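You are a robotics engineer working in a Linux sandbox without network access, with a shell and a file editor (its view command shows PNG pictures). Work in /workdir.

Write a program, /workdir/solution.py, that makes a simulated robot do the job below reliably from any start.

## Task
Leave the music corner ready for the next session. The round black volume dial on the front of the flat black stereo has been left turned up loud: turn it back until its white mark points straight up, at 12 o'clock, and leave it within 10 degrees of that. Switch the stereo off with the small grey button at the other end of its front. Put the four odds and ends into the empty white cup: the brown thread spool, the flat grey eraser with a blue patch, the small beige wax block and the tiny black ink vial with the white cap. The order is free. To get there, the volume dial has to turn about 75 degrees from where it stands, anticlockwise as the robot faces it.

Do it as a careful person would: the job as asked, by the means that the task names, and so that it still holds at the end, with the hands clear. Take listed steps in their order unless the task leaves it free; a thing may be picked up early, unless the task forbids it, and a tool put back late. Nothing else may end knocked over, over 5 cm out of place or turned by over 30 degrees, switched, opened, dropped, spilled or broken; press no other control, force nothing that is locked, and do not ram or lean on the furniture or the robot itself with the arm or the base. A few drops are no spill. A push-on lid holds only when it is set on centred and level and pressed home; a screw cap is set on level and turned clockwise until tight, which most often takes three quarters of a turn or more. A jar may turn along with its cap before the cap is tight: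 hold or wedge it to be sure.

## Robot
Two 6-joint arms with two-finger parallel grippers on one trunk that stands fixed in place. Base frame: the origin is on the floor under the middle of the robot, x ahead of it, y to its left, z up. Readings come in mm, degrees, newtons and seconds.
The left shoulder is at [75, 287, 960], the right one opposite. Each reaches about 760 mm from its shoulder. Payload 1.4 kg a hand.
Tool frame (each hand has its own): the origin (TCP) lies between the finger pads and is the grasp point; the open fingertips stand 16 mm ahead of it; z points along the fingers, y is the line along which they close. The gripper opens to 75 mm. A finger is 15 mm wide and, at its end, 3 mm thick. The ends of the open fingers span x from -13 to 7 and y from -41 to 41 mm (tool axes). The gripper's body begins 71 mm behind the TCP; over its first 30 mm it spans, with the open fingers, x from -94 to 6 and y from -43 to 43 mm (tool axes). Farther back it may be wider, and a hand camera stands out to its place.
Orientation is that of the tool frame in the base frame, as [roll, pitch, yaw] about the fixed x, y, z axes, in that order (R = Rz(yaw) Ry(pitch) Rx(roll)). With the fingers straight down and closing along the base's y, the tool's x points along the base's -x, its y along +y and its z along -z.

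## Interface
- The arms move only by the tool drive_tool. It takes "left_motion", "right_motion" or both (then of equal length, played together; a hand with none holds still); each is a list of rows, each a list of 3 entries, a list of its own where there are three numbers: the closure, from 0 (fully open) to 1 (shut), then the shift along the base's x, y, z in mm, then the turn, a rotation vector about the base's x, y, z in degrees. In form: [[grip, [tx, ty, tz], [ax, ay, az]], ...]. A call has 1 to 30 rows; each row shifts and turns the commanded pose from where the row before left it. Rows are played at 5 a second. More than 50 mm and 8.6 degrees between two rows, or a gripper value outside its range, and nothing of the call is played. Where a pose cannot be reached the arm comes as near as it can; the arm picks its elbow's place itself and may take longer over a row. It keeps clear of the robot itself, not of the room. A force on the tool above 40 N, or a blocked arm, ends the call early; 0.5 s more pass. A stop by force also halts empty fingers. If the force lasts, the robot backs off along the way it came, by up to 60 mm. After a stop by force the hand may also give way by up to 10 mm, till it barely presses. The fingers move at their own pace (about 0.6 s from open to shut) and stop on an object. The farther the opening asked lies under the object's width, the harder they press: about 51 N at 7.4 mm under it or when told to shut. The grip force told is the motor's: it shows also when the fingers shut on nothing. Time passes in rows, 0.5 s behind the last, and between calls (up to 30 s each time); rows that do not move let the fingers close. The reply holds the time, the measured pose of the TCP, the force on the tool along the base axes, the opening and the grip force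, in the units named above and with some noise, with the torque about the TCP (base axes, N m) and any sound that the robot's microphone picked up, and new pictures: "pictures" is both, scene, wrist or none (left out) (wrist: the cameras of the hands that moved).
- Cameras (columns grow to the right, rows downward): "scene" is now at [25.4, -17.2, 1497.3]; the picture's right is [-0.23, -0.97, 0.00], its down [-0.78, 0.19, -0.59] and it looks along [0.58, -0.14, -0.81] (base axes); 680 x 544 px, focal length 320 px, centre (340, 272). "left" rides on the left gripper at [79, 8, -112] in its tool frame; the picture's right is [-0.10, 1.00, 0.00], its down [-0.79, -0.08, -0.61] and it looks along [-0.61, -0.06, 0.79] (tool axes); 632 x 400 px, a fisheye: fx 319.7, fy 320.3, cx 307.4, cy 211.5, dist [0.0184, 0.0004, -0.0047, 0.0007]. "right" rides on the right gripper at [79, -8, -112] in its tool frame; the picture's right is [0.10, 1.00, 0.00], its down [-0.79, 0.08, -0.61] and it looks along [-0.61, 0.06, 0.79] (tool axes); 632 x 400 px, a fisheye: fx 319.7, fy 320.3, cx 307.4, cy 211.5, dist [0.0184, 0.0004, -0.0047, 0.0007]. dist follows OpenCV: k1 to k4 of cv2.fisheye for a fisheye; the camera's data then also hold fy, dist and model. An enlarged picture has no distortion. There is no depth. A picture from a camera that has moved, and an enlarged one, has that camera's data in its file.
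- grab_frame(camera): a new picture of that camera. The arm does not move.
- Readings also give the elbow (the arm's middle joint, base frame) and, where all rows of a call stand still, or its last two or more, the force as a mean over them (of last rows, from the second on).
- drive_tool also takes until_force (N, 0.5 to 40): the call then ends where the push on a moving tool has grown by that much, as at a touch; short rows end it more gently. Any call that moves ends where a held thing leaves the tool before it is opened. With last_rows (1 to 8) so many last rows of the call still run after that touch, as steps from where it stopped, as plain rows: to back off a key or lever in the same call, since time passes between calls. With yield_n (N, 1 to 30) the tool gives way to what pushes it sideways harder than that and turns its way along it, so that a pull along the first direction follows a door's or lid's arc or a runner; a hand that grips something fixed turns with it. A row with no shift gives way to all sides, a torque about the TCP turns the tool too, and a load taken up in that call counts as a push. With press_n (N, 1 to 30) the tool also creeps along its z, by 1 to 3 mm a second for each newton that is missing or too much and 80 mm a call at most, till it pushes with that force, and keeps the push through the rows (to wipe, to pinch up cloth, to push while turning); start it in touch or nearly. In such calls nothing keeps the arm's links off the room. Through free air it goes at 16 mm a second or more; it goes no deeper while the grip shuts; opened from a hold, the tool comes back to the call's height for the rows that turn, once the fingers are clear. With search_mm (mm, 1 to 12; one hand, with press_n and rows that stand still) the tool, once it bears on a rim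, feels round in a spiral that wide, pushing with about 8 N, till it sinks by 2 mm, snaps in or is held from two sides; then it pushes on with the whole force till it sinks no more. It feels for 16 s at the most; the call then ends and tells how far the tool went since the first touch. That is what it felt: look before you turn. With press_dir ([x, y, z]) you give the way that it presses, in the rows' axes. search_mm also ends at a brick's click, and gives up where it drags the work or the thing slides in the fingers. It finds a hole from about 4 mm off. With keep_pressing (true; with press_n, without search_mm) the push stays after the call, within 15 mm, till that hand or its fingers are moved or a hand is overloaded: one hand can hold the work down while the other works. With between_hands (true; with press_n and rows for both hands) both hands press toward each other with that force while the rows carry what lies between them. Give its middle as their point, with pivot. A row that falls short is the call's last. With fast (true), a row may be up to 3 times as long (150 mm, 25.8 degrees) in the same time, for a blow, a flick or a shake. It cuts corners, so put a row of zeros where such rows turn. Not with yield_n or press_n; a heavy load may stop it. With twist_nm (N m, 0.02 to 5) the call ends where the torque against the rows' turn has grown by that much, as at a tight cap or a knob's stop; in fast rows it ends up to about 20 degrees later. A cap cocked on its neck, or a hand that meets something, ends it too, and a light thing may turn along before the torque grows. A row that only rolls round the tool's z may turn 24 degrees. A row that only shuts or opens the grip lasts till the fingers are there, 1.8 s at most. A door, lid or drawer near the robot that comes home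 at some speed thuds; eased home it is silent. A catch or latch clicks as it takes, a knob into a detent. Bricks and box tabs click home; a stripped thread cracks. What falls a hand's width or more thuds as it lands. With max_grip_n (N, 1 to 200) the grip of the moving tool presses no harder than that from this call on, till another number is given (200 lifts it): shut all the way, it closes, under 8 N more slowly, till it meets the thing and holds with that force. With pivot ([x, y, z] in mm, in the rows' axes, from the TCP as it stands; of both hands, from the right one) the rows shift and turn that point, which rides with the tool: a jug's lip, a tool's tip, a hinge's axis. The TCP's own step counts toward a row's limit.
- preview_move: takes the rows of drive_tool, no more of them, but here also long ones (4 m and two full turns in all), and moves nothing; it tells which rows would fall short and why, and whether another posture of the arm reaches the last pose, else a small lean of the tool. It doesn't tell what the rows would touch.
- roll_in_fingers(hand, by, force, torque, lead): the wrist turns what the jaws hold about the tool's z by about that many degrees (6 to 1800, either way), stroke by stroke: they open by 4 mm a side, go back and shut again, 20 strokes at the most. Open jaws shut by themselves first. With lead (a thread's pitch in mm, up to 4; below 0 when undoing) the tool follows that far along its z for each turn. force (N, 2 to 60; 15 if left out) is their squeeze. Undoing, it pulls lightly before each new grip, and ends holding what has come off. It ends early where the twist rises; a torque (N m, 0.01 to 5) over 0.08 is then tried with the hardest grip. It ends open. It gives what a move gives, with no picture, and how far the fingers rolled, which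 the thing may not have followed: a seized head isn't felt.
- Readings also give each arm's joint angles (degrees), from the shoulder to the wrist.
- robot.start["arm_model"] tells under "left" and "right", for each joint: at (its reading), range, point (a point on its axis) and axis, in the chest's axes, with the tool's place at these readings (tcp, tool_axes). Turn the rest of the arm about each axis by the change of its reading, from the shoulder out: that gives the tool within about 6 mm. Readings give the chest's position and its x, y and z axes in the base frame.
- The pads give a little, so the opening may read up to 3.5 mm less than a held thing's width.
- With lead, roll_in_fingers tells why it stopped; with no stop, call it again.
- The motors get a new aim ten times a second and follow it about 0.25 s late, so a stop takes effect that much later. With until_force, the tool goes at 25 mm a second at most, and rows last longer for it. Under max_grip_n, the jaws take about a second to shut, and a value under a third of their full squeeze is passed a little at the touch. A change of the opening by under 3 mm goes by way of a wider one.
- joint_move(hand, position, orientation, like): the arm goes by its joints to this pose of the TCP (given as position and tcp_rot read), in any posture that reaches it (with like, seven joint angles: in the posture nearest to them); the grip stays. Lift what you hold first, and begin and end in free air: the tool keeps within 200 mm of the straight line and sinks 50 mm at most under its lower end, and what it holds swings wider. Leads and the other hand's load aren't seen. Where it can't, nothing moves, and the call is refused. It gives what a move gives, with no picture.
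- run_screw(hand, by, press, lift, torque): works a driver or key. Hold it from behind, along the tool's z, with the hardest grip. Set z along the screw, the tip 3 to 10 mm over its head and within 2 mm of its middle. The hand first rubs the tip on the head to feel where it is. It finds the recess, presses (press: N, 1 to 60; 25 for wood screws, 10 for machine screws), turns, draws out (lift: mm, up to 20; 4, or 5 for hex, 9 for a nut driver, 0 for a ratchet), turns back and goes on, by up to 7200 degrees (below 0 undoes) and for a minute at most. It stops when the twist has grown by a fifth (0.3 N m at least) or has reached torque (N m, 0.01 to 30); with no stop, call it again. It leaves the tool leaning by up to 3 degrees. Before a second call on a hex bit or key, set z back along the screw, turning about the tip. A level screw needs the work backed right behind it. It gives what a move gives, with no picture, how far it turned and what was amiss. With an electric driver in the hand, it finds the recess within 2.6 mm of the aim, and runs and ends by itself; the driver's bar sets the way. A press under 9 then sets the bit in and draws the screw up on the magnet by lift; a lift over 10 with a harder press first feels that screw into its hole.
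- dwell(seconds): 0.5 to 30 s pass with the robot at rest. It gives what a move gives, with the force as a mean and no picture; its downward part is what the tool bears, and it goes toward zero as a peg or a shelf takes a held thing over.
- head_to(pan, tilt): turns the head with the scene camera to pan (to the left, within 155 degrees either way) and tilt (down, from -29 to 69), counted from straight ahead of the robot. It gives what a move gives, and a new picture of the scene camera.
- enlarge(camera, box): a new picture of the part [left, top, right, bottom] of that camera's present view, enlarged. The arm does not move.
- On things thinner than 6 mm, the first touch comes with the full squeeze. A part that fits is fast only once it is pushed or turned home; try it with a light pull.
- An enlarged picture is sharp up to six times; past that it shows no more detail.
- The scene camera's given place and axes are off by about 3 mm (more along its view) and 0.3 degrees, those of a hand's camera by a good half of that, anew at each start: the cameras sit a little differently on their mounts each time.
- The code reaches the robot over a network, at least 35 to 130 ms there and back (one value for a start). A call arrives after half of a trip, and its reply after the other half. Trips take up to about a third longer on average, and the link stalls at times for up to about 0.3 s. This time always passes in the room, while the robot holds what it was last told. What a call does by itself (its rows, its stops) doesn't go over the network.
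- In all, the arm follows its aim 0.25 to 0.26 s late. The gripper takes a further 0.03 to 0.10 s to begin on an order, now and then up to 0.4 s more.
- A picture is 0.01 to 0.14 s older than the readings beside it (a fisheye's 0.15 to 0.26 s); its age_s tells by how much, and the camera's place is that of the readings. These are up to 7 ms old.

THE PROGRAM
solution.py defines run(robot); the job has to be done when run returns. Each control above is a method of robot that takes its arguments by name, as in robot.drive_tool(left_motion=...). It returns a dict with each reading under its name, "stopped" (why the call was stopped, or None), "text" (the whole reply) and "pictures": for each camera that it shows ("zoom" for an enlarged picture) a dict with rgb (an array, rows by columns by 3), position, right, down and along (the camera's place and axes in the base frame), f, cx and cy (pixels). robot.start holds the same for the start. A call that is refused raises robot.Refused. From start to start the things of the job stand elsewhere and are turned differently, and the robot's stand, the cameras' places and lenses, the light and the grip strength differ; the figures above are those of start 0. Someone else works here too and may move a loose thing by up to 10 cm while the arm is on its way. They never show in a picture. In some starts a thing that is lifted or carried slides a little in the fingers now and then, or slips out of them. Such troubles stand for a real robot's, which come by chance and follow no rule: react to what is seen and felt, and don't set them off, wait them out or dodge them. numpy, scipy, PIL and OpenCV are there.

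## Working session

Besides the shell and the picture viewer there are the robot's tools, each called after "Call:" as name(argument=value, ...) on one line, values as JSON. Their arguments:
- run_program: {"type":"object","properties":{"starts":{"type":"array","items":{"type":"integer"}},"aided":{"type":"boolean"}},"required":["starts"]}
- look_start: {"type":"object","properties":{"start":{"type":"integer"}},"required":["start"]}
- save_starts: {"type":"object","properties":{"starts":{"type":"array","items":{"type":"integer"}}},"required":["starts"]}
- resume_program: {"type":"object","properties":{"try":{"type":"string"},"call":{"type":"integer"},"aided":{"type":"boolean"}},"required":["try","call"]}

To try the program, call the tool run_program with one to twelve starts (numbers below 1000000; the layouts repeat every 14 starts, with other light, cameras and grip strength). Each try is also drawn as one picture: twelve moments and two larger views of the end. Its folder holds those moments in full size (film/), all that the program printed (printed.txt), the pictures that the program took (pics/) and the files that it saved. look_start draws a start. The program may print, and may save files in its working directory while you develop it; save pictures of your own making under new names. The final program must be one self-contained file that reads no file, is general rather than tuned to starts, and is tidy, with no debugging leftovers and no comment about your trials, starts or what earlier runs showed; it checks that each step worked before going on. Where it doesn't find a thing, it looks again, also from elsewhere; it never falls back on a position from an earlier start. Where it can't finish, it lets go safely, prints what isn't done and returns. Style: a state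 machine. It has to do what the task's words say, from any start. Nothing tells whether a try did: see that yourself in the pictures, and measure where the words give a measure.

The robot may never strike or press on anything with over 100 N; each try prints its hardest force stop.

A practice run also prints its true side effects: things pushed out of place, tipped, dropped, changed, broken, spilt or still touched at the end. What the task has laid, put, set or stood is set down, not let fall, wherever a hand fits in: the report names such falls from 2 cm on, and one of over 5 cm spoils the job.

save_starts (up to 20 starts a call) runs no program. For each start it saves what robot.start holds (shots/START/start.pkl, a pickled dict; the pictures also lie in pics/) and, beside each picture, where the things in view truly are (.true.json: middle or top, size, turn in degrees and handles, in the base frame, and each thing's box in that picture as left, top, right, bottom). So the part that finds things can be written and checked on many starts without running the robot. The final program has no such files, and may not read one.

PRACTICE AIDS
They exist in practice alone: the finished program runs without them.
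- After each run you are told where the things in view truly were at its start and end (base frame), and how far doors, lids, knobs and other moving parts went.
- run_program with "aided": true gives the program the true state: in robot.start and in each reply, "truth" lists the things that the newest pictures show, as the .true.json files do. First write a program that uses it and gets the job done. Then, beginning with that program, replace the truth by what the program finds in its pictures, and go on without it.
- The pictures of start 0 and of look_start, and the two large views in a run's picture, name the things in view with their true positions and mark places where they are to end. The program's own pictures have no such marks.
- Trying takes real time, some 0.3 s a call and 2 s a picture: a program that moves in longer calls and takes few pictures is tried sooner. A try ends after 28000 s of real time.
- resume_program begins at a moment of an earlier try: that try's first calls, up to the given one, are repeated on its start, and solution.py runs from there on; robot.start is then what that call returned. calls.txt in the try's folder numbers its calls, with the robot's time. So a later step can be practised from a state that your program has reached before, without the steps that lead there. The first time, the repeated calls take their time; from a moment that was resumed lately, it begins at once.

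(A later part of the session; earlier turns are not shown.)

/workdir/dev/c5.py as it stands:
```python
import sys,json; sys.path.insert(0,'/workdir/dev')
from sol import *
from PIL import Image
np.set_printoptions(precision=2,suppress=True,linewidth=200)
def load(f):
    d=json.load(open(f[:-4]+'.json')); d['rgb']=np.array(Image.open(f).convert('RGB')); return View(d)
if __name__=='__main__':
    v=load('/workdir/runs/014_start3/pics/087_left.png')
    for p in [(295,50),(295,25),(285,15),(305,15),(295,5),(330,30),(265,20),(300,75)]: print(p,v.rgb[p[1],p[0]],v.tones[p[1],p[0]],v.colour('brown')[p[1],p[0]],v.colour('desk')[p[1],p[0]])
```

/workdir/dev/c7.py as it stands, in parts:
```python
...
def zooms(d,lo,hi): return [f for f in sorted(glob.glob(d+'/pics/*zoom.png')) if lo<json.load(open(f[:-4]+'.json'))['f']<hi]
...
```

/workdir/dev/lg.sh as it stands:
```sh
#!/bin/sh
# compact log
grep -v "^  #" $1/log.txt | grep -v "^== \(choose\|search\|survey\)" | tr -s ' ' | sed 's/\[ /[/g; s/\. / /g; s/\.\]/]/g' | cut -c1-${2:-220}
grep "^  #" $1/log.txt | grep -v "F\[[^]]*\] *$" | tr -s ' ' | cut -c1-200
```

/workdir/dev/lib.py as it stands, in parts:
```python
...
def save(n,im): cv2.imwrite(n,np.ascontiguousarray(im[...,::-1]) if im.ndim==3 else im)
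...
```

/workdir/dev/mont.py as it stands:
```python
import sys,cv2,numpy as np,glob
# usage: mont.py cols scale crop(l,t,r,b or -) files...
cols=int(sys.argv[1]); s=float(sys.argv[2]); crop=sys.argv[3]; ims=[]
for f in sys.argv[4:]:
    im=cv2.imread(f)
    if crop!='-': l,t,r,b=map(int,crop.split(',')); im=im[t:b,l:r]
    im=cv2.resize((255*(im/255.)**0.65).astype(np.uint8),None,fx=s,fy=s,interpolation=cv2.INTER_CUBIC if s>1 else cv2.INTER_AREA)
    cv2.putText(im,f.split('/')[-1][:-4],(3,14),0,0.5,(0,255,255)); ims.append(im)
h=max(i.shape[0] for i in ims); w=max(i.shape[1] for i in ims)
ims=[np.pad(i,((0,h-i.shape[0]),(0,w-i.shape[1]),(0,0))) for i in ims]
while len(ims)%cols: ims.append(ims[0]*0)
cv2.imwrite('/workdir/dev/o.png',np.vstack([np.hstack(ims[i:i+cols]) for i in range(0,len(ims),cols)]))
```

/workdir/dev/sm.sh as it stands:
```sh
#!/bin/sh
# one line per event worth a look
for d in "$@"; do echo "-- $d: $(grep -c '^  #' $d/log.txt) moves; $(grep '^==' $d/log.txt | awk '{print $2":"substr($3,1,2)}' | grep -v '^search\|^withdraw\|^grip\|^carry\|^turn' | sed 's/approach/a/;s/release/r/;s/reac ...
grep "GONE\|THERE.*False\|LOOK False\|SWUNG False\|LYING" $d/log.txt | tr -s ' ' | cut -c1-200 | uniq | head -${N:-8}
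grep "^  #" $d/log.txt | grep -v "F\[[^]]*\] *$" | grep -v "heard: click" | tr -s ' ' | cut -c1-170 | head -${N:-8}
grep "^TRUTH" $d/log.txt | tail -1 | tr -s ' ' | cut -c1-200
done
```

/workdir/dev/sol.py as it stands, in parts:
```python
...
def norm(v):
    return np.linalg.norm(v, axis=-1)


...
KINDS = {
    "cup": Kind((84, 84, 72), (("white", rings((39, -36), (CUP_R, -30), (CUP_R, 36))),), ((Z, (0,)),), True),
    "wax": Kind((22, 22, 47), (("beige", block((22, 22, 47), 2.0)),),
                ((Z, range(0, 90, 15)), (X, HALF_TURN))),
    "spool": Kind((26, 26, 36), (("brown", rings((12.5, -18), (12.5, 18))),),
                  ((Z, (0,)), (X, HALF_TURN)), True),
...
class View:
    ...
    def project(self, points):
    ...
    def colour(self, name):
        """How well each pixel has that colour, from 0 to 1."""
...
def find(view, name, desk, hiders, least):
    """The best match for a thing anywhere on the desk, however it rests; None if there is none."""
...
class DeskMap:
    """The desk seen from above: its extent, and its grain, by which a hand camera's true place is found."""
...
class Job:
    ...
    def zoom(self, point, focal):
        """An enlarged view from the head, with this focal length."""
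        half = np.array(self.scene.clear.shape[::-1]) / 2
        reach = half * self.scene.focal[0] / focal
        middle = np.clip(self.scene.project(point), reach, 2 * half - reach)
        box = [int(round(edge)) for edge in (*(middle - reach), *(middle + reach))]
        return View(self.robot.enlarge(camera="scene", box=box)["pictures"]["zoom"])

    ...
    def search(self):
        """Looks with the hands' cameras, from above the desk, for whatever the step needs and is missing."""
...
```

Call:
run_program(starts=[142,145,147,150,151,153], aided=true)

```text
start 142: the program ran to its end; ended at 584 s after 402 calls; force stops 0; side effects: none; picture: runs/018_start142/film.png
truly, at the start (base frame, mm): thread spool middle [530.0, 7.0, 778.0], turned -45.0 degrees; mixing cup middle [501.0, -82.0, 796.0], turned 143.0 degrees; eraser middle [614.0, -235.0, 766.0], turned 127.0 degrees; wax block middle [397.0, -95.0, 783.0], turned 15.0 degrees; ink vial middle [474.0, -233.0, 777.0], turned -45.0 degrees; volume dial middle [670.0, -118.0, 786.0], turned to 75.0 degrees (shut -120.0, open 120.0); craft foam sheet middle [354.0, -269.0, 761.0]; vial cap middle [474.0, -233.0, 793.0], turned -45.0 degrees; craft foam sheet middle [233.0, -389.0, 761.0]; blank pulpboard coaster middle [449.0, -421.0, 761.0], turned -40.0 degrees; ink pad middle [368.0, -495.0, 767.0], turned -45.0 degrees
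truly, at the end (base frame, mm): thread spool middle [461.0, -69.0, 782.0], turned -54.0 degrees; mixing cup middle [479.0, -84.0, 796.0], turned 143.0 degrees; eraser middle [488.0, -78.0, 792.0], turned 133.0 degrees; wax block middle [475.0, -92.0, 775.0], turned 20.0 degrees; ink vial middle [498.0, -101.0, 802.0], turned -96.0 degrees; volume dial middle [670.0, -118.0, 786.0], turned to 1.8 degrees (shut -120.0, open 120.0); stereo power button middle [679.0, 227.0, 786.0], slid to -0.0 (shut 0.0, open 4.0); craft foam sheet middle [233.0, -389.0, 761.0]; craft foam sheet middle [354.0, -269.0, 761.0]; ink pad middle [368.0, -495.0, 767.0], turned -45.0 degrees; rubber stamp middle [318.0, -551.0, 799.0], turned -35.0 degrees; blank pulpboard coaster middle [449.0, -421.0, 761.0], turned -40.0 degrees; baren middle [4.0, -527.0, 790.0], turned -45.0 degrees; paper sheet middle [196.0, -660.0, 760.0]; vial cap middle [500.0, -104.0, 818.0], turned -96.0 degrees; paint bottle middle [535.0, -592.0, 1091.0], turned -26.0 degrees
truly, parts that move: volume dial turns from -120 (shut) to 120 (open) degrees: 75 at the start, 1.8 to 75.6 on the way, 1.8 at the end; stereo power button slides from 0 (shut) to 4 (open) mm: -0 at the start, -0 to 3.1 on the way, -0 at the end; left hutch drawer slides from 0 (shut) to 130 (open) mm: 0 at the start, 0 to 0 on the way, 0 at the end
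The music corner is ready.

start 145: the program ran to its end; ended at 536 s after 361 calls; force stops 0; side effects: none; picture: runs/018_start145/film.png
truly, at the start (base frame, mm): thread spool middle [566.0, -28.0, 778.0], turned -45.0 degrees; mixing cup middle [511.0, -86.0, 796.0], turned -118.0 degrees; eraser middle [603.0, -233.0, 766.0], turned 12.0 degrees; wax block middle [450.0, -148.0, 783.0], turned -35.0 degrees; ink vial middle [509.0, -269.0, 777.0], turned -45.0 degrees; volume dial middle [705.0, -153.0, 786.0], turned to 75.0 degrees (shut -120.0, open 120.0); stereo power button middle [714.0, 192.0, 786.0], slid to -0.0 (shut 0.0, open 4.0); craft foam sheet middle [389.0, -304.0, 761.0]; vial cap middle [509.0, -269.0, 793.0], turned -45.0 degrees; craft foam sheet middle [269.0, -424.0, 761.0]; blank pulpboard coaster middle [484.0, -456.0, 761.0], turned -40.0 degrees; ink pad middle [403.0, -530.0, 767.0], turned -45.0 degrees; rubber stamp middle [354.0, -587.0, 799.0], turned -35.0 degrees
truly, at the end (base frame, mm): thread spool middle [522.0, -77.0, 777.0], turned 37.0 degrees; mixing cup middle [506.0, -90.0, 796.0], turned -118.0 degrees; eraser middle [505.0, -75.0, 806.0], turned -58.0 degrees; wax block middle [483.0, -102.0, 787.0], turned -62.0 degrees; ink vial middle [503.0, -92.0, 775.0], turned 43.0 degrees; volume dial middle [705.0, -153.0, 786.0], turned to 1.0 degrees (shut -120.0, open 120.0); stereo power button middle [714.0, 192.0, 786.0], slid to -0.0 (shut 0.0, open 4.0); craft foam sheet middle [269.0, -424.0, 761.0]; craft foam sheet middle [389.0, -304.0, 761.0]; ink pad middle [403.0, -530.0, 767.0], turned -45.0 degrees; rubber stamp middle [354.0, -587.0, 799.0], turned -35.0 degrees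; blank pulpboard coaster middle [484.0, -456.0, 761.0], turned -40.0 degrees; baren middle [39.0, -562.0, 790.0], turned -45.0 degrees; paper sheet middle [231.0, -695.0, 760.0]
truly, parts that move: volume dial turns from -120 (shut) to 120 (open) degrees: 75 at the start, 1 to 75.2 on the way, 1 at the end; stereo power button slides from 0 (shut) to 4 (open) mm: -0 at the start, -0 to 3.8 on the way, -0 at the end; left hutch drawer slides from 0 (shut) to 130 (open) mm: 0 at the start, 0 to 0 on the way, 0 at the end
The music corner is ready.

start 147: the program ran to its end; ended at 577 s after 391 calls; force stops 0; side effects: none; picture: runs/018_start147/film.png
truly, at the start (base frame, mm): thread spool middle [566.0, -28.0, 778.0], turned -45.0 degrees; mixing cup middle [549.0, -139.0, 796.0], turned -84.0 degrees; eraser middle [712.0, -249.0, 766.0], turned 20.0 degrees; wax block middle [488.0, -213.0, 783.0], turned 76.0 degrees; ink vial middle [509.0, -268.0, 777.0], turned -45.0 degrees; volume dial middle [706.0, -153.0, 786.0], turned to 75.0 degrees (shut -120.0, open 120.0); craft foam sheet middle [389.0, -304.0, 761.0]; vial cap middle [509.0, -269.0, 793.0], turned -45.0 degrees; craft foam sheet middle [269.0, -424.0, 761.0]; blank pulpboard coaster middle [485.0, -456.0, 761.0], turned -40.0 degrees; ink pad middle [403.0, -530.0, 767.0], turned -45.0 degrees; rubber stamp middle [354.0, -587.0, 799.0], turned -35.0 degrees
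truly, at the end (base frame, mm): thread spool middle [544.0, -112.0, 803.0], turned 1.0 degrees; mixing cup middle [526.0, -125.0, 796.0], turned -78.0 degrees; eraser middle [514.0, -131.0, 792.0], turned 45.0 degrees; wax block middle [518.0, -130.0, 775.0], turned 94.0 degrees; ink vial middle [517.0, -106.0, 775.0], turned 129.0 degrees; volume dial middle [706.0, -153.0, 786.0], turned to 2.3 degrees (shut -120.0, open 120.0); stereo power button middle [714.0, 192.0, 786.0], slid to -0.0 (shut 0.0, open 4.0); craft foam sheet middle [269.0, -424.0, 761.0]; craft foam sheet middle [389.0, -304.0, 761.0]; ink pad middle [403.0, -530.0, 767.0], turned -45.0 degrees; rubber stamp middle [354.0, -587.0, 799.0], turned -35.0 degrees; blank pulpboard coaster middle [485.0, -456.0, 761.0], turned -40.0 degrees; baren middle [39.0, -562.0, 790.0], turned -45.0 degrees; paper sheet middle [232.0, -695.0, 760.0]; paint bottle middle [570.0, -628.0, 1091.0], turned -26.0 degrees; paint bottle middle [622.0, -585.0, 945.0], turned -17.0 degrees
truly, parts that move: volume dial turns from -120 (shut) to 120 (open) degrees: 75 at the start, 2.3 to 75 on the way, 2.3 at the end; stereo power button slides from 0 (shut) to 4 (open) mm: -0 at the start, -0 to 1.5 on the way, -0 at the end; left hutch drawer slides from 0 (shut) to 130 (open) mm: 0 at the start, 0 to 0 on the way, 0 at the end
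The music corner is ready.

start 150: the program ran to its end; ended at 596 s after 425 calls; force stops 0; side effects: none; picture: runs/018_start150/film.png
truly, at the start (base frame, mm): thread spool middle [601.0, 7.0, 778.0], turned -45.0 degrees; mixing cup middle [593.0, -102.0, 796.0], turned 144.0 degrees; wax block middle [489.0, -159.0, 783.0], turned -102.0 degrees; ink vial middle [545.0, -233.0, 777.0], turned -45.0 degrees; volume dial middle [741.0, -118.0, 786.0], turned to 75.0 degrees (shut -120.0, open 120.0); craft foam sheet middle [424.0, -269.0, 761.0]; craft foam sheet middle [304.0, -389.0, 761.0]; vial cap middle [545.0, -233.0, 793.0], turned -45.0 degrees; blank pulpboard coaster middle [520.0, -421.0, 761.0], turned -40.0 degrees; ink pad middle [439.0, -495.0, 767.0], turned -45.0 degrees
truly, at the end (base frame, mm): thread spool middle [620.0, -70.0, 777.0], turned 26.0 degrees; mixing cup middle [629.0, -85.0, 796.0], turned 150.0 degrees; eraser middle [640.0, -64.0, 787.0], turned 126.0 degrees; wax block middle [628.0, -99.0, 775.0], turned 145.0 degrees; ink vial middle [648.0, -95.0, 803.0], turned -105.0 degrees; volume dial middle [741.0, -118.0, 786.0], turned to 1.0 degrees (shut -120.0, open 120.0); stereo power button middle [750.0, 227.0, 786.0], slid to -0.0 (shut 0.0, open 4.0); craft foam sheet middle [304.0, -389.0, 761.0]; craft foam sheet middle [424.0, -269.0, 761.0]; rubber stamp middle [389.0, -551.0, 799.0], turned -35.0 degrees; baren middle [74.0, -527.0, 790.0], turned -45.0 degrees; ink pad middle [439.0, -495.0, 767.0], turned -45.0 degrees; blank pulpboard coaster middle [520.0, -421.0, 761.0], turned -40.0 degrees; paper sheet middle [267.0, -660.0, 760.0]
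truly, parts that move: volume dial turns from -120 (shut) to 120 (open) degrees: 75 at the start, 0.9 to 75.1 on the way, 1 at the end; stereo power button slides from 0 (shut) to 4 (open) mm: -0 at the start, -0 to 4 on the way, -0 at the end; left hutch drawer slides from 0 (shut) to 130 (open) mm: 0 at the start, 0 to 0 on the way, 0 at the end
The music corner is ready.

start 151: the program ran to its end; ended at 680 s after 481 calls; force stops 0; side effects: none; picture: runs/018_start151/film.png
truly, at the start (base frame, mm): thread spool middle [566.0, -28.0, 778.0], turned -45.0 degrees; mixing cup middle [495.0, -95.0, 796.0], turned -82.0 degrees; eraser middle [634.0, -202.0, 766.0], turned 113.0 degrees; wax block middle [445.0, -182.0, 783.0], turned 84.0 degrees; ink vial middle [509.0, -269.0, 777.0], turned -45.0 degrees; volume dial middle [705.0, -153.0, 786.0], turned to 75.0 degrees (shut -120.0, open 120.0); craft foam sheet middle [389.0, -304.0, 761.0]; vial cap middle [509.0, -269.0, 793.0], turned -45.0 degrees; craft foam sheet middle [269.0, -424.0, 761.0]; blank pulpboard coaster middle [484.0, -456.0, 761.0], turned -40.0 degrees; ink pad middle [403.0, -530.0, 767.0], turned -45.0 degrees; rubber stamp middle [354.0, -587.0, 799.0], turned -35.0 degrees
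truly, at the end (base frame, mm): thread spool middle [489.0, -65.0, 782.0], turned -111.0 degrees; mixing cup middle [504.0, -85.0, 796.0], turned -92.0 degrees; eraser middle [522.0, -77.0, 789.0], turned -63.0 degrees; wax block middle [495.0, -88.0, 775.0], turned -71.0 degrees; ink vial middle [518.0, -104.0, 775.0], turned -92.0 degrees; volume dial middle [706.0, -153.0, 786.0], turned to 0.2 degrees (shut -120.0, open 120.0); stereo power button middle [714.0, 192.0, 786.0], slid to -0.0 (shut 0.0, open 4.0); craft foam sheet middle [269.0, -424.0, 761.0]; craft foam sheet middle [389.0, -304.0, 761.0]; ink pad middle [403.0, -530.0, 767.0], turned -45.0 degrees; rubber stamp middle [354.0, -587.0, 799.0], turned -35.0 degrees; blank pulpboard coaster middle [484.0, -456.0, 761.0], turned -40.0 degrees; baren middle [39.0, -562.0, 790.0], turned -45.0 degrees; paper sheet middle [231.0, -695.0, 760.0]; vial cap middle [531.0, -94.0, 773.0], turned -92.0 degrees; paint bottle middle [570.0, -628.0, 1091.0], turned -26.0 degrees
truly, parts that move: volume dial turns from -120 (shut) to 120 (open) degrees: 75 at the start, 0.2 to 75.3 on the way, 0.2 at the end; stereo power button slides from 0 (shut) to 4 (open) mm: -0 at the start, -0 to 2.8 on the way, -0 at the end; left hutch drawer slides from 0 (shut) to 130 (open) mm: 0 at the start, 0 to 0 on the way, 0 at the end
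The music corner is ready.

start 153: the program ran to its end; ended at 840 s after 564 calls; force stops 0; side effects: none; picture: runs/018_start153/film.png
truly, at the start (base frame, mm): thread spool middle [530.0, 7.0, 778.0], turned -45.0 degrees; mixing cup middle [513.0, -146.0, 796.0], turned -177.0 degrees; eraser middle [555.0, -248.0, 766.0], turned 102.0 degrees; wax block middle [408.0, -110.0, 783.0], turned 165.0 degrees; ink vial middle [474.0, -233.0, 777.0], turned -45.0 degrees; volume dial middle [670.0, -118.0, 786.0], turned to 75.0 degrees (shut -120.0, open 120.0); stereo power button middle [679.0, 227.0, 786.0], slid to -0.0 (shut 0.0, open 4.0); craft foam sheet middle [354.0, -269.0, 761.0]; vial cap middle [474.0, -233.0, 793.0], turned -45.0 degrees; craft foam sheet middle [233.0, -389.0, 761.0]; blank pulpboard coaster middle [449.0, -421.0, 761.0], turned -40.0 degrees; ink pad middle [368.0, -495.0, 767.0], turned -45.0 degrees; rubber stamp middle [318.0, -552.0, 799.0], turned -35.0 degrees; bottle cap middle [587.0, -550.0, 1019.0], turned -17.0 degrees; paint bottle middle [535.0, -593.0, 1091.0], turned -26.0 degrees; paint bottle middle [587.0, -550.0, 945.0], turned -17.0 degrees
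truly, at the end (base frame, mm): thread spool middle [525.0, -151.0, 796.0], turned -108.0 degrees; mixing cup middle [519.0, -171.0, 796.0], turned -180.0 degrees; eraser middle [538.0, -181.0, 789.0], turned -158.0 degrees; wax block middle [508.0, -174.0, 775.0], turned 108.0 degrees; ink vial middle [492.0, -242.0, 771.0], turned 47.0 degrees; volume dial middle [670.0, -118.0, 786.0], turned to 2.4 degrees (shut -120.0, open 120.0); stereo power button middle [679.0, 227.0, 786.0], slid to -0.0 (shut 0.0, open 4.0); craft foam sheet middle [233.0, -389.0, 761.0]; craft foam sheet middle [354.0, -269.0, 761.0]; ink pad middle [368.0, -495.0, 767.0], turned -45.0 degrees; rubber stamp middle [318.0, -552.0, 799.0], turned -35.0 degrees; blank pulpboard coaster middle [449.0, -421.0, 761.0], turned -40.0 degrees; vial cap middle [500.0, -256.0, 769.0], turned 47.0 degrees; baren middle [4.0, -527.0, 790.0], turned -45.0 degrees; paper sheet middle [196.0, -660.0, 760.0]; paint bottle middle [535.0, -593.0, 1091.0], turned -26.0 degrees
truly, parts that move: volume dial turns from -120 (shut) to 120 (open) degrees: 75 at the start, 2.4 to 75.1 on the way, 2.4 at the end; stereo power button slides from 0 (shut) to 4 (open) mm: -0 at the start, -0 to 3.2 on the way, -0 at the end; left hutch drawer slides from 0 (shut) to 130 (open) mm: 0 at the start, 0 to 0 on the way, 0 at the end
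Not done: the vial is not in the cup.
```

```bash
cd /workdir; N=6 sh dev/sm.sh runs/018_* | grep -v "^SURVEY"; sh dev/lg.sh runs/018_start153 200 | awk '/DROPPED vial/{p=1} p' | grep "^SURVEY\|^TRUTH\|^PLAN\|DROPPED" | cut -c1-190 | head -14
```

```text
-- runs/018_start142: 249 moves; a:wa a:wa r:wa a:sp SH:sp a:sp a:sp r:sp a:vi a:vi r:vi a:er a:er r:er d:di d:di p:bu finish:bu 
THERE spool False 0.79 [ 1. 29.] GONE (T[540 53 773] t90)
THERE spool False 0.78 [ 2.5 29.2] (T[540 53 773] t90)
 #21 r n2 g0.52 d[0. 0. 0.] -> [432.8 -91.6 909.4] w35.6 G0.1 F[ 0.2 -0.5 0.4] heard: thud
 #193 r n2 g0.53 d[0. 0. 0.] -> [ 472.4 -175.9 904.3] w35.0 G0.1 F[ 0. -0.3 0.3] heard: thud
 #258 r n2 g0.53 d[0. 0. 0.] -> [ 588.2 -212.7 897.9] w35.3 G0.0 F[-0.2 -1.1 0.7] heard: thud
TRUTH cup(T[479 -84 796]) wax(T[475 -92 775] t90) spool(T[461 -69 782] t180) vial(T[ 498 -101 802] t13) eraser(T[488 -78 792]) dial(T[ 670 -118 786] now 1.8)
-- runs/018_start145: 218 moves; a:wa postpone:wa a:sp postpone:sp a:vi a:vi r:vi a:er a:er r:er d:di d:di p:bu finish:bu 
LOOK False [-3.3 4.3 -1.4] [ 8.2 5.2 -7.8]
LOOK False [4.1 3.6 0.1] [ 9.5 -4.9 -15.2]
 #135 r n2 g0.53 d[0. 0. 0.] -> [ 504.5 -215.3 909.4] w34.9 G0.0 F[-0.5 -0.5 1.1] heard: thud
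 #208 r n2 g0.52 d[0. 0. 0.] -> [ 547.9 -156.7 916.7] w35.8 G0.1 F[-2.1 0.1 -1. ] heard: thud
 #253 r n2 g0.63 d[0. 0. 0.] -> [505.3 -77.7 830.1] w28.1 G0.1 F[ 0.8 0.8 -0.1] right hand out of reach, approached as far as the arm can: row 1 (row 1: the arm can't tak
TRUTH cup(T[506 -90 796]) wax(T[ 483 -102 787]) spool(T[522 -77 777] t90) vial(T[503 -92 775] t98) eraser(T[505 -75 806] t31) dial(T[ 705 -153 786] now 1.0)
-- runs/018_start147: 244 moves; a:wa a:wa r:wa a:sp SH:sp a:sp r:sp a:vi postpone:vi a:er a:er r:er SH:di d:di p:bu finish:bu 
LOOK False [ 2.4 -0. 6.1] [ 1. -0.4 -1.8]
 #241 r n2 g0.21 d[0. 0. 0.] -> [ 648.9 -218.7 902.5] w58.8 G0.1 F[6.3 1.3 1.2] heard: thud
TRUTH cup(T[ 526 -125 796]) wax(T[ 518 -130 775] t90) spool(T[ 544 -112 803] t171) vial(T[ 517 -106 775] t97) eraser(T[ 514 -131 792]) dial(T[ 706 -153 786] now 2.3)
-- runs/018_start150: 271 moves; a:wa a:wa a:wa r:wa a:sp SH:sp a:sp r:sp a:vi a:vi r:vi a:er a:er r:er SH:di d:di p:bu finish:bu 
LOOK False [ 0.2 0.1 -2.1] [-4.7 -4.9 3. ]
 #110 r n2 g0.48 d[0. 0. 0.] -> [592.1 -20.3 898.7] w38.8 G0.1 F[-4.3 -2.7 -1.4] heard: thud
 #206 r n2 g0.53 d[0. 0. 0.] -> [ 560.2 -188.5 905.3] w34.9 G0.0 F[-0.4 -0.1 0.3] heard: thud
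 #275 r n2 g0.50 d[0. 0. 0.] -> [ 632.8 -198.6 914.3] w37.1 G0.1 F[ 0.6 -0.4 -0.3] heard: thud
TRUTH cup(T[629 -85 796]) wax(T[628 -99 775] t90) spool(T[620 -70 777] t90) vial(T[648 -95 803]) eraser(T[640 -64 787] t78) dial(T[ 741 -118 786] now 1.0)
-- runs/018_start151: 304 moves; a:wa a:wa r:wa a:sp SH:sp a:sp r:sp a:vi SH:vi a:vi r:vi a:er a:er a:er a:er r:er d:di d:di p:bu SH:bu finish:bu 
 #91 r n2 g0.49 d[0. 0. 0.] -> [552. -36.5 915.9] w38.4 G0.1 F[3.7 2.5 1.4] heard: thud
 #183 r n2 g0.53 d[0. 0. 0.] -> [ 515.7 -122.3 904.1] w34.9 G0.2 F[-4.8 -2.6 -1.3] heard: thud
 #271 r n2 g0.53 d[0. 0. 0.] -> [564.1 -92.5 889.4] w34.8 G0.1 F[ 2.6 1.3 -1.4] heard: thud
TRUTH cup(T[504 -85 796]) wax(T[495 -88 775] t90) spool(T[489 -65 782]) vial(T[ 518 -104 775] t99) eraser(T[522 -77 789] t62) dial(T[ 706 -153 786] now 0.2)
-- runs/018_start153: 357 moves; a:wa a:wa r:wa a:sp a:sp r:sp a:vi a:vi r:vi refind_cup:vi r:vi refind_cup:vi r:vi refind_cup:vi r:vi refind_cup:vi r:vi refind_cup:vi r:vi refind_cup:vi r:vi refind_cup:vi put_back:vi a:er a:er a:er r:er SH:di d:di d:di d:di p:bu finish:bu 
 #91 r n2 g0.50 d[0. 0. 0.] -> [520.2 -31. 907.6] w38.1 G0.0 F[4.7 2.2 0. ] heard: thud
 #158 r n2 g0.54 d[0. 0. 0.] -> [ 484.6 -196.4 908.3] w34.6 G0.1 F[-0.6 -0.3 -0.1] heard: thud
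 #343 r n2 g0.53 d[0. 0. 0.] -> [ 534.4 -199.5 899.6] w35.4 G0.2 F[ 5.3 0.9 -0.4] heard: thud
TRUTH cup(T[ 519 -171 796]) wax(T[ 508 -174 775] t90) spool(T[ 525 -151 796] t94) vial(T[ 492 -242 771] t99) eraser(T[ 538 -181 789] t108) dial(T[ 670 -118 786] now 2.4)
DROPPED vial [477.6 -206.2 907.4]
PLAN plan_place right [507.3 -162.2 814 ] [-42 34 0] gap 38 open 28 above 29
SURVEY stereo[678 50]0.69 dial[667 -121]0.67 cup[502 -153]0.78 vial[489 -252]0.62LYING eraser[548 -253]0.81LYING angle 73.5 ['spool', 'wax']
TRUTH cup(T[505 -149 796]) wax(T[496 -151 775] t90) spool(T[513 -129 796] t73) vial(T[494 -247 771] t99) eraser(T[555 -248 766]) dial(T[670 -118 786] now 75.0)
PLAN vial approach right [485 -241.2 781.2] [-66 17 6] gap 13 open 38 
PLAN plan_place right [505.4 -174.2 845 ] [42 32 -12] gap 66 open 28 above 59
PLAN plan_place right [502.4 -170.4 845.4] [42 14 0] gap 82 open 28 above 60
PLAN plan_place right [500.5 -171.5 846 ] [30 14 0] gap 82 open 28 above 61
PLAN plan_place right [497.5 -171.6 846.6] [30 14 0] gap 83 open 28 above 62
PLAN plan_place right [509.9 -169.2 846.6] [54 14 0] gap 83 open 28 above 62
PLAN plan_place right [505.1 -170.5 847.9] [42 14 0] gap 84 open 28 above 63
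PLAN plan_place right [505.4 -170.4 847.9] [42 14 0] gap 84 open 28 above 63
SURVEY stereo[679 53]0.69 dial[667 -121]0.66 cup[501 -153]0.77 vial[488 -247]0.66LYING eraser[548 -253]0.80LYING angle 73.9 ['spool', 'wax']
TRUTH cup(T[505 -149 796]) wax(T[496 -151 775] t90) spool(T[513 -129 796] t73) vial(T[492 -242 771] t99) eraser(T[555 -248 766]) dial(T[670 -118 786] now 75.0)
```

```bash
cd /workdir; sh dev/lg.sh runs/018_start142 170 | awk '/DROPPED spool/{p=1} /== release spool/{p=0} p' | grep -v "^SETTLED" | sed 's/stereo.*dial\[[^]]*\]....//; s/ angle.*//; s/vial(T.*//' | head -42; echo; sh dev/lg.sh runs/018_start151 170 | awk '/== approach eraser/{p=1} /== release eraser/{p=0} p' | grep -v "^SETTLED\|^LOOK True" | sed 's/stereo.*dial\[[^]]*\]....//; s/ angle.*//; s/wax(T.*eraser/eraser/; s/dial(T.*//' | head -50
```

```text
DROPPED spool [512.6 -36.8 913.6]
PLAN plan_place right [501.3 -64.1 840.4] [63 30 0] gap 68 open 31 above 47
LOOK True [0.3 0.7 0.3] [-3.6 2.1 0.1]
THERE cup True 0.90 [-1.2 -0.2] (T[501 -82 796])
LOOK True [0.6 0.6 0.4] [-3 -0.2 0 ]
THERE cup True 0.83 [-1.5 -0.2] (T[501 -82 796])
== withdraw spool call 101
SURVEY  cup[501 -79]0.85 spool[542 58]0.80LYING vial[474 -230]0.72 eraser[615 -234]0.75
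TRUTH cup(T[501 -82 796]) wax(T[495 -88 775] t90) spool(T[540 53 773] t90) 
PLAN spool shift_cup False [-26.7 -0.2 0 ]
== shift_cup spool call 107
LOOK True [0.6 0.2 0.4] [-3 2.6 0.5]
THERE cup True 0.95 [-1.5 -0.5] (T[501 -82 796])
LOOK True [0.5 0.2 0.3] [-3.2 3.2 0.8]
THERE cup True 0.94 [-1.2 -0.5] (T[501 -82 796])
ADVANCED miss [-0.5 -0.2 -0.9] lag [0.6 0 6.5] 
ADVANCED miss [3.5 1.6 2.1] lag [2.1 -0.7 5.4] 
== withdraw spool call 127
SURVEY  cup[479 -80]0.85 spool[542 58]0.81LYING vial[474 -231]0.72 eraser[615 -233]0.76
TRUTH cup(T[479 -83 796]) wax(T[473 -90 775] t90) spool(T[540 53 773] t90) 
PLAN spool approach right [541.6 52.2 780.2] [91 48 -6] gap 12 open 54 
== approach spool call 133
LOOK True [-0.2 0.8 0.7] [-0.2 -3 -2.3]
THERE spool False 0.79 [1 29] GONE (T[540 53 773] t90)
== withdraw spool call 137
SURVEY  cup[479 -81]0.85 spool[542 58]0.80LYING vial[475 -231]0.69 eraser[614 -231]0.76
TRUTH cup(T[479 -83 796]) wax(T[473 -90 775] t90) spool(T[540 53 773] t90) 
PLAN spool approach right [541.7 51.8 780.2] [91 48 -6] gap 12 open 54 
== approach spool call 143
LOOK True [0.1 0.9 0.6] [-0.9 -2.9 -2.4]
THERE spool False 0.78 [2.5 29.2] (T[540 53 773] t90)
LOOK True [-0.1 0.9 0.6] [-1.3 -3 -2.4]
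THERE spool False 0.66 [6 38.5] (T[540 53 773] t90)
== grip spool call 152
ADVANCED miss [-0.6 -1.4 0.8] lag [1.4 -0.8 8 ] 
== carry spool call 157
PLAN plan_place right [477.7 -64.3 841.2] [-8 14 0] gap 78 open 28 above 48
LOOK True [0.5 -0.1 0.5] [-0.6 4.2 -0.1]
THERE cup True 0.82 [-0.5 0 ] (T[479 -83 796])
LOOK True [0.4 -0.2 0.3] [-1.6 5.8 0.6]
THERE cup True 0.80 [-0.2 -0.2] (T[479 -83 796])

== approach eraser call 256
THERE eraser True 0.96 [-0.8 1.5] (T[634 -202 766])
THERE eraser True 0.91 [-0.2 2 ] (T[634 -202 766])
== grip eraser call 265
ADVANCED miss [0.9 -0.3 0.6] lag [2.8 -2.3 9.5] 
== carry eraser call 269
DROPPED eraser [561.2 -96.1 892.9]
PLAN plan_place right [535.8 -45.9 829.9] [28 38 0] gap 51 open 28 above 47
THERE cup True 0.87 [-1.8 0 ] (T[532 -49 796])
THERE cup True 0.83 [-1.8 0 ] (T[532 -49 796])
== withdraw eraser call 280
SURVEY  cup[531 -47]0.79 eraser[555 -110]0.78LYING
TRUTH cup(T[532 -49 796]) eraser(T[557 -113 766]) 
PLAN eraser approach right [555.5 -115.1 781.7] [99 32 -6] gap 12 open 52 
== approach eraser call 286
THERE eraser False 0.67 [1.5 -10 ] GONE (T[557 -113 766])
== withdraw eraser call 290
SURVEY  cup[532 -48]0.79 eraser[555 -110]0.77LYING
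TRUTH cup(T[532 -49 796]) eraser(T[557 -113 766]) 
PLAN eraser approach right [555.8 -115.1 781.1] [99 40 -6] gap 11 open 52 
== approach eraser call 296
THERE eraser False 0.66 [2 -11] (T[557 -113 766])
THERE eraser True 0.65 [0.2 -4 ] (T[557 -113 766])
== grip eraser call 305
ADVANCED miss [-0.4 0.1 0.8] lag [3.3 -0.2 9.5] 
== withdraw eraser call 310
SURVEY  cup[518 -37]0.78 eraser[554 -96]0.85
TRUTH cup(T[520 -39 796]) eraser(T[555 -100 766]) 
PLAN eraser approach right [554.5 -101 785.5] [106 34 -12] gap 13 open 62 
== approach eraser call 316
THERE eraser True 0.68 [1 -2] (T[555 -100 766])
THERE eraser True 0.69 [-0.2 -2 ] (T[555 -100 766])
== grip eraser call 326
ADVANCED miss [0.9 -0.2 0.9] lag [3.7 -0.8 9.9] 
== carry eraser call 330
PLAN plan_place right [519.4 -36.7 833.3] [30 34 0] gap 58 open 29 above 47
THERE cup True 0.94 [0.2 -1.5] (T[520 -39 796])
THERE cup True 0.88 [2 -0.5] (T[520 -39 796])
```

```bash
cd /workdir; grep -c "eraser\[[^]]*\][0-9.]*LYING" runs/01[4-8]*/log.txt | grep -v ":0"; cd dev; cat > c13.py <<'E'
from c7 import *
import re
ims=[]
for d in sorted(glob.glob('/workdir/runs/01[5-8]*')):
    W=zooms(d,600,800); C=zooms(d,1000,1300); allz=sorted(glob.glob(d+'/pics/*zoom.png'))
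    T=[l for l in open(d+'/log.txt') if l.startswith('TRUTH')]
    seen=set()
    for k in range(min(len(W),len(T))):
        m=re.search(r'eraser\(T\[(.*?)\](.*?)\)',T[k])
        if not m: continue
        pos=np.array(m[1].split(),float); cp=np.array(re.search(r'cup\(T\[(.*?)\]',T[k])[1].split(),float)
        if norm((pos-cp)[:2])<40 or tuple(pos//4) in seen: continue
        seen.add(tuple(pos//4))
        f=[c for c in C if c>W[k]][0]; v=load(f); desk=DeskMap(load(W[k])); cup=find(v,'cup',desk,[],0.6)
        kind=KINDS['eraser']; R=kind.rests; sc=[]
        for r in R:
            kind.rests=(r,) ; t=find(v,'eraser',desk,[cup] if cup else [],0.3); sc.append(t.score if t else 0)
        kind.rests=R
        print(d[-12:],pos,m[2],np.array(sc),'<<<' if max(sc[1:])>sc[0] else '')
        if max(sc[1:])>sc[0]:
            im=cv2.resize(cv2.getRectSubPix(v.rgb,(110,110),tuple(v.project(pos))),None,fx=2,fy=2); mk=cv2.resize(cv2.getRectSubPix(v.colour('lilac'),(110,110),tuple(v.project(pos))),None,fx=2,fy=2)
            ims.append(np.vstack([im,np.dstack([mk*255]*3)]))
Image.fromarray(np.hstack(ims[:8]).astype(np.uint8)).save('o.png')
E
python3 c13.py
```

```text
runs/018_start147/log.txt:1
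runs/018_start151/log.txt:2
runs/018_start153/log.txt:6
015_start101 [ 667. -166.  766.]  [0.81 0.81 0.5 ] 
015_start102 [ 605. -192.  766.]  [0.84 0.75 0.77] 
015_start102 [ 598. -196.  766.]  [0.95 0.72 0.87] 
015_start103 [ 603. -232.  766.]  [0.87 0.86 0.51] 
015_start104 [ 587. -280.  766.]  [0.87 0.9  0.47] <<<
015_start106 [ 713. -175.  766.]  [0.93 0.93 0.49] 
015_start107 [ 634. -306.  766.]  [0.86 0.78 0.56] 
015_start107 [ 583. -343.  766.]  [0.86 0.75 0.62] 
015_start108 [ 709. -331.  766.]  [0.93 0.91 0.45] 
015_start110 [ 611. -344.  766.]  [0.85 0.7  0.69] 
016_start106 [ 713. -175.  766.]  [0.94 0.93 0.49] 
016_start112 [ 671. -189.  766.]  [0.92 0.91 0.59] 
016_start112 [ 694. -193.  766.]  [0.87 0.87 0.46] <<<
016_start113 [ 640. -203.  766.]  [0.87 0.9  0.48] <<<
016_start115 [ 667. -166.  766.]  [0.77 0.8  0.47] <<<
016_start118 [ 587. -280.  766.]  [0.93 0.95 0.49] <<<
016_start121 [ 634. -306.  766.]  [0.88 0.81 0.71] 
016_start123 [ 634. -202.  766.]  [0.84 0.83 0.53] 
016_start125 [ 555. -248.  766.]  [0.74 0.74 0.52] <<<
017_start113 [ 640. -203.  766.]  [0.87 0.89 0.48] <<<
017_start127 [ 640. -203.  766.]  [0.85 0.87 0.47] <<<
017_start128 [ 614. -235.  766.]  [0.79 0.82 0.44] <<<
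017_start130 [ 605. -192.  766.]  [0.93 0.76 0.76] 
017_start131 [ 603. -232.  766.]  [0.89 0.86 0.53] 
017_start133 [ 712. -249.  766.]  [0.83 0.82 0.53] 
017_start136 [ 709. -331.  766.]  [0.84 0.83 0.42] 
017_start138 [ 611. -343.  766.]  [0.81 0.68 0.68] 
018_start142 [ 614. -235.  766.]  [0.76 0.78 0.43] <<<
018_start142 [ 579. -208.  766.]  [0.77 0.8  0.43] <<<
018_start145 [ 603. -233.  766.]  [0.86 0.85 0.52] 
018_start145 [ 552. -157.  766.]  [0.9  0.92 0.56] <<<
018_start147 [ 712. -249.  766.]  [0.86 0.83 0.53] 
018_start147 [ 670. -204.  771.]  t90 [0.78 0.89 0.51] <<<
018_start150 [ 709. -331.  766.]  [0.79 0.78 0.39] 
018_start150 [ 638. -196.  766.]  [0.77 0.79 0.43] <<<
018_start151 [ 634. -202.  766.]  [0.82 0.81 0.52] 
018_start151 [ 557. -113.  766.]  [0.77 0.82 0.48] <<<
018_start151 [ 555. -100.  766.]  [0.85 0.88 0.55] <<<
018_start153 [ 555. -248.  766.]  [0.8  0.84 0.58] <<<
018_start153 [ 570. -181.  766.]  t180 [0 0 0] 
```

View /workdir/dev/o.png

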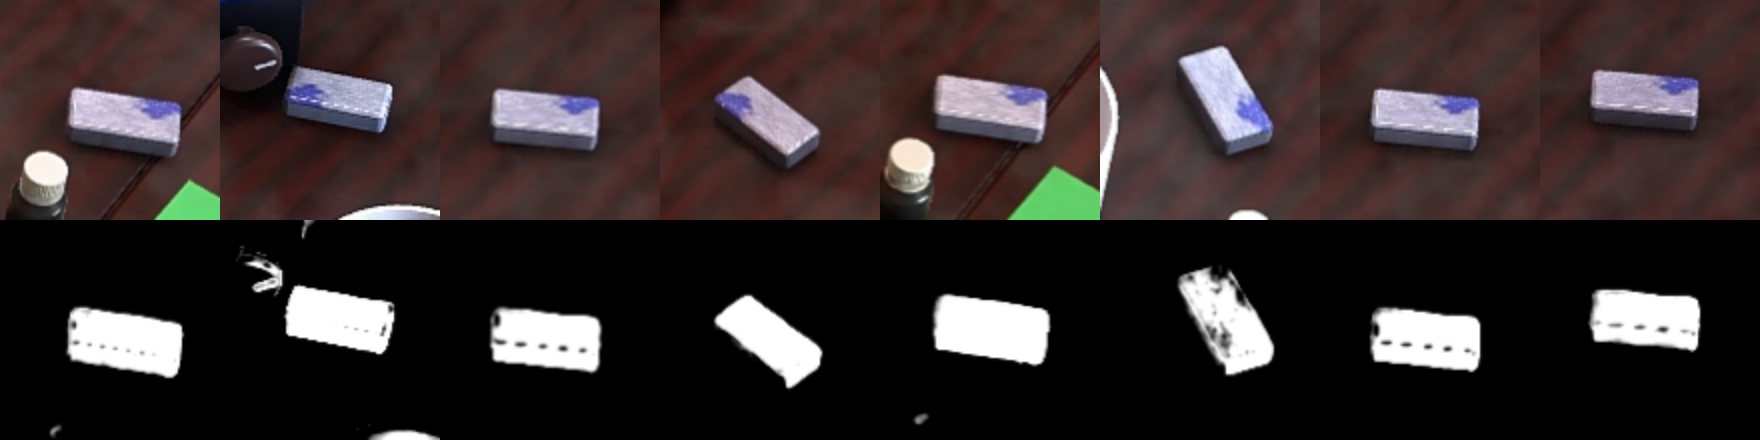

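```bash
cd /workdir/dev; ls ../runs/018_start142/pics | grep "right.png" | tr '\n' ' '; echo; ls ../runs/018_start151/pics | grep "right.png" | tr '\n' ' '; grep -n "grab_frame" ../runs/018_start142/calls.txt | awk '{print $1,$2}' | tr '\n' ' ' | cut -c1-600; echo;  grep -n "grab_frame" ../runs/018_start151/calls.txt | awk '{print $1}' | tr '\n' ' ' | cut -c1-700
```

```text
000_right.png 011_right.png 016_right.png 030_right.png 034_right.png 047_right.png 052_right.png 063_right.png 068_right.png 080_right.png 093_right.png 098_right.png 114_right.png 118_right.png 132_right.png 137_right.png 161_right.png 172_right.png 177_right.png 187_right.png 191_right.png 198_right.png 209_right.png 213_right.png 227_right.png 231_right.png 243_right.png 247_right.png 258_right.png 263_right.png 269_right.png 280_right.png 284_right.png 296_right.png 300_right.png 311_right.png 315_right.png 324_right.png 328_right.png 334_right.png 346_right.png 349_right.png 358_right.png 362_right.png 366_right.png 369_right.png 372_right.png 375_right.png 378_right.png 381_right.png 385_right.png 397_right.png 400_right.png 409_right.png 
000_right.png 011_right.png 016_right.png 031_right.png 036_right.png 049_right.png 054_right.png 065_right.png 070_right.png 081_right.png 094_right.png 099_right.png 113_right.png 118_right.png 131_right.png 136_right.png 160_right.png 165_right.png 175_right.png 179_right.png 186_right.png 197_right.png 202_right.png 216_right.png 221_right.png 232_right.png 236_right.png 259_right.png 263_right.png 272_right.png 276_right.png 283_right.png 294_right.png 298_right.png 310_right.png 314_right.png 326_right.png 336_right.png 340_right.png 358_right.png 362_right.png 371_right.png 375_right.png 381_right.png 393_right.png 396_right.png 406_right.png 409_right.png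 414_right.png 417_right.png 423_right.png 426_right.png 430_right.png 433_right.png 436_right.png 449_right.png 452_right.png 462_right.png 500_right.png 504_right.png 10:10 13.8 14:14 18.4 25:25 37.2 29:29 41.7 40:40 58.9 44:44 63.8 53:53 80.0 57:57 85.0 67:67 93.8 78:78 111.8 82:82 116.6 95:95 137.7 99:99 142.2 111:111 166.0 115:115 170.1 137:137 200.2 147:147 218.6 151:151 223.5 160:160 242.0 164:164 246.8 170:170 252.4 181:181 268.2 185:185 273.1 197:197 295.4 201:201 300.1 212:212 317.0 216:216 321.8 226:226 340.0 230:230 344.6 236:236 350.0 247:247 365.5 251:251 370.9 262:262 392.7 266:266 397.5 276:276 414.1 280:280 419.4 288:288 435.3 292:292 440.0 298:298 445.8 309:309 463.1 312:312 466.8 321:321 476.5 324:324 479.6 328:328 484.0 331:331 486.7 334:3

10:10 14:14 26:26 30:30 41:41 45:45 54:54 58:58 68:68 79:79 83:83 95:95 99:99 110:110 114:114 136:136 140:140 149:149 153:153 159:159 170:170 174:174 187:187 191:191 202:202 206:206 227:227 231:231 239:239 243:243 249:249 260:260 264:264 275:275 279:279 290:290 300:300 304:304 321:321 325:325 333:333 337:337 343:343 354:354 357:357 367:367 370:370 374:374 377:377 383:383 386:386 390:390 393:393 396:396 408:408 411:411 421:421 434:434 437:437 457:457 461:461 
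```

```bash
cd /workdir/dev; python3 mont.py 2 1.2 - ../runs/018_start142/pics/161_right.png ../runs/018_start142/pics/177_right.png ../runs/018_start151/pics/326_right.png ../runs/018_start151/pics/340_right.png
```

```text
(no output)
```

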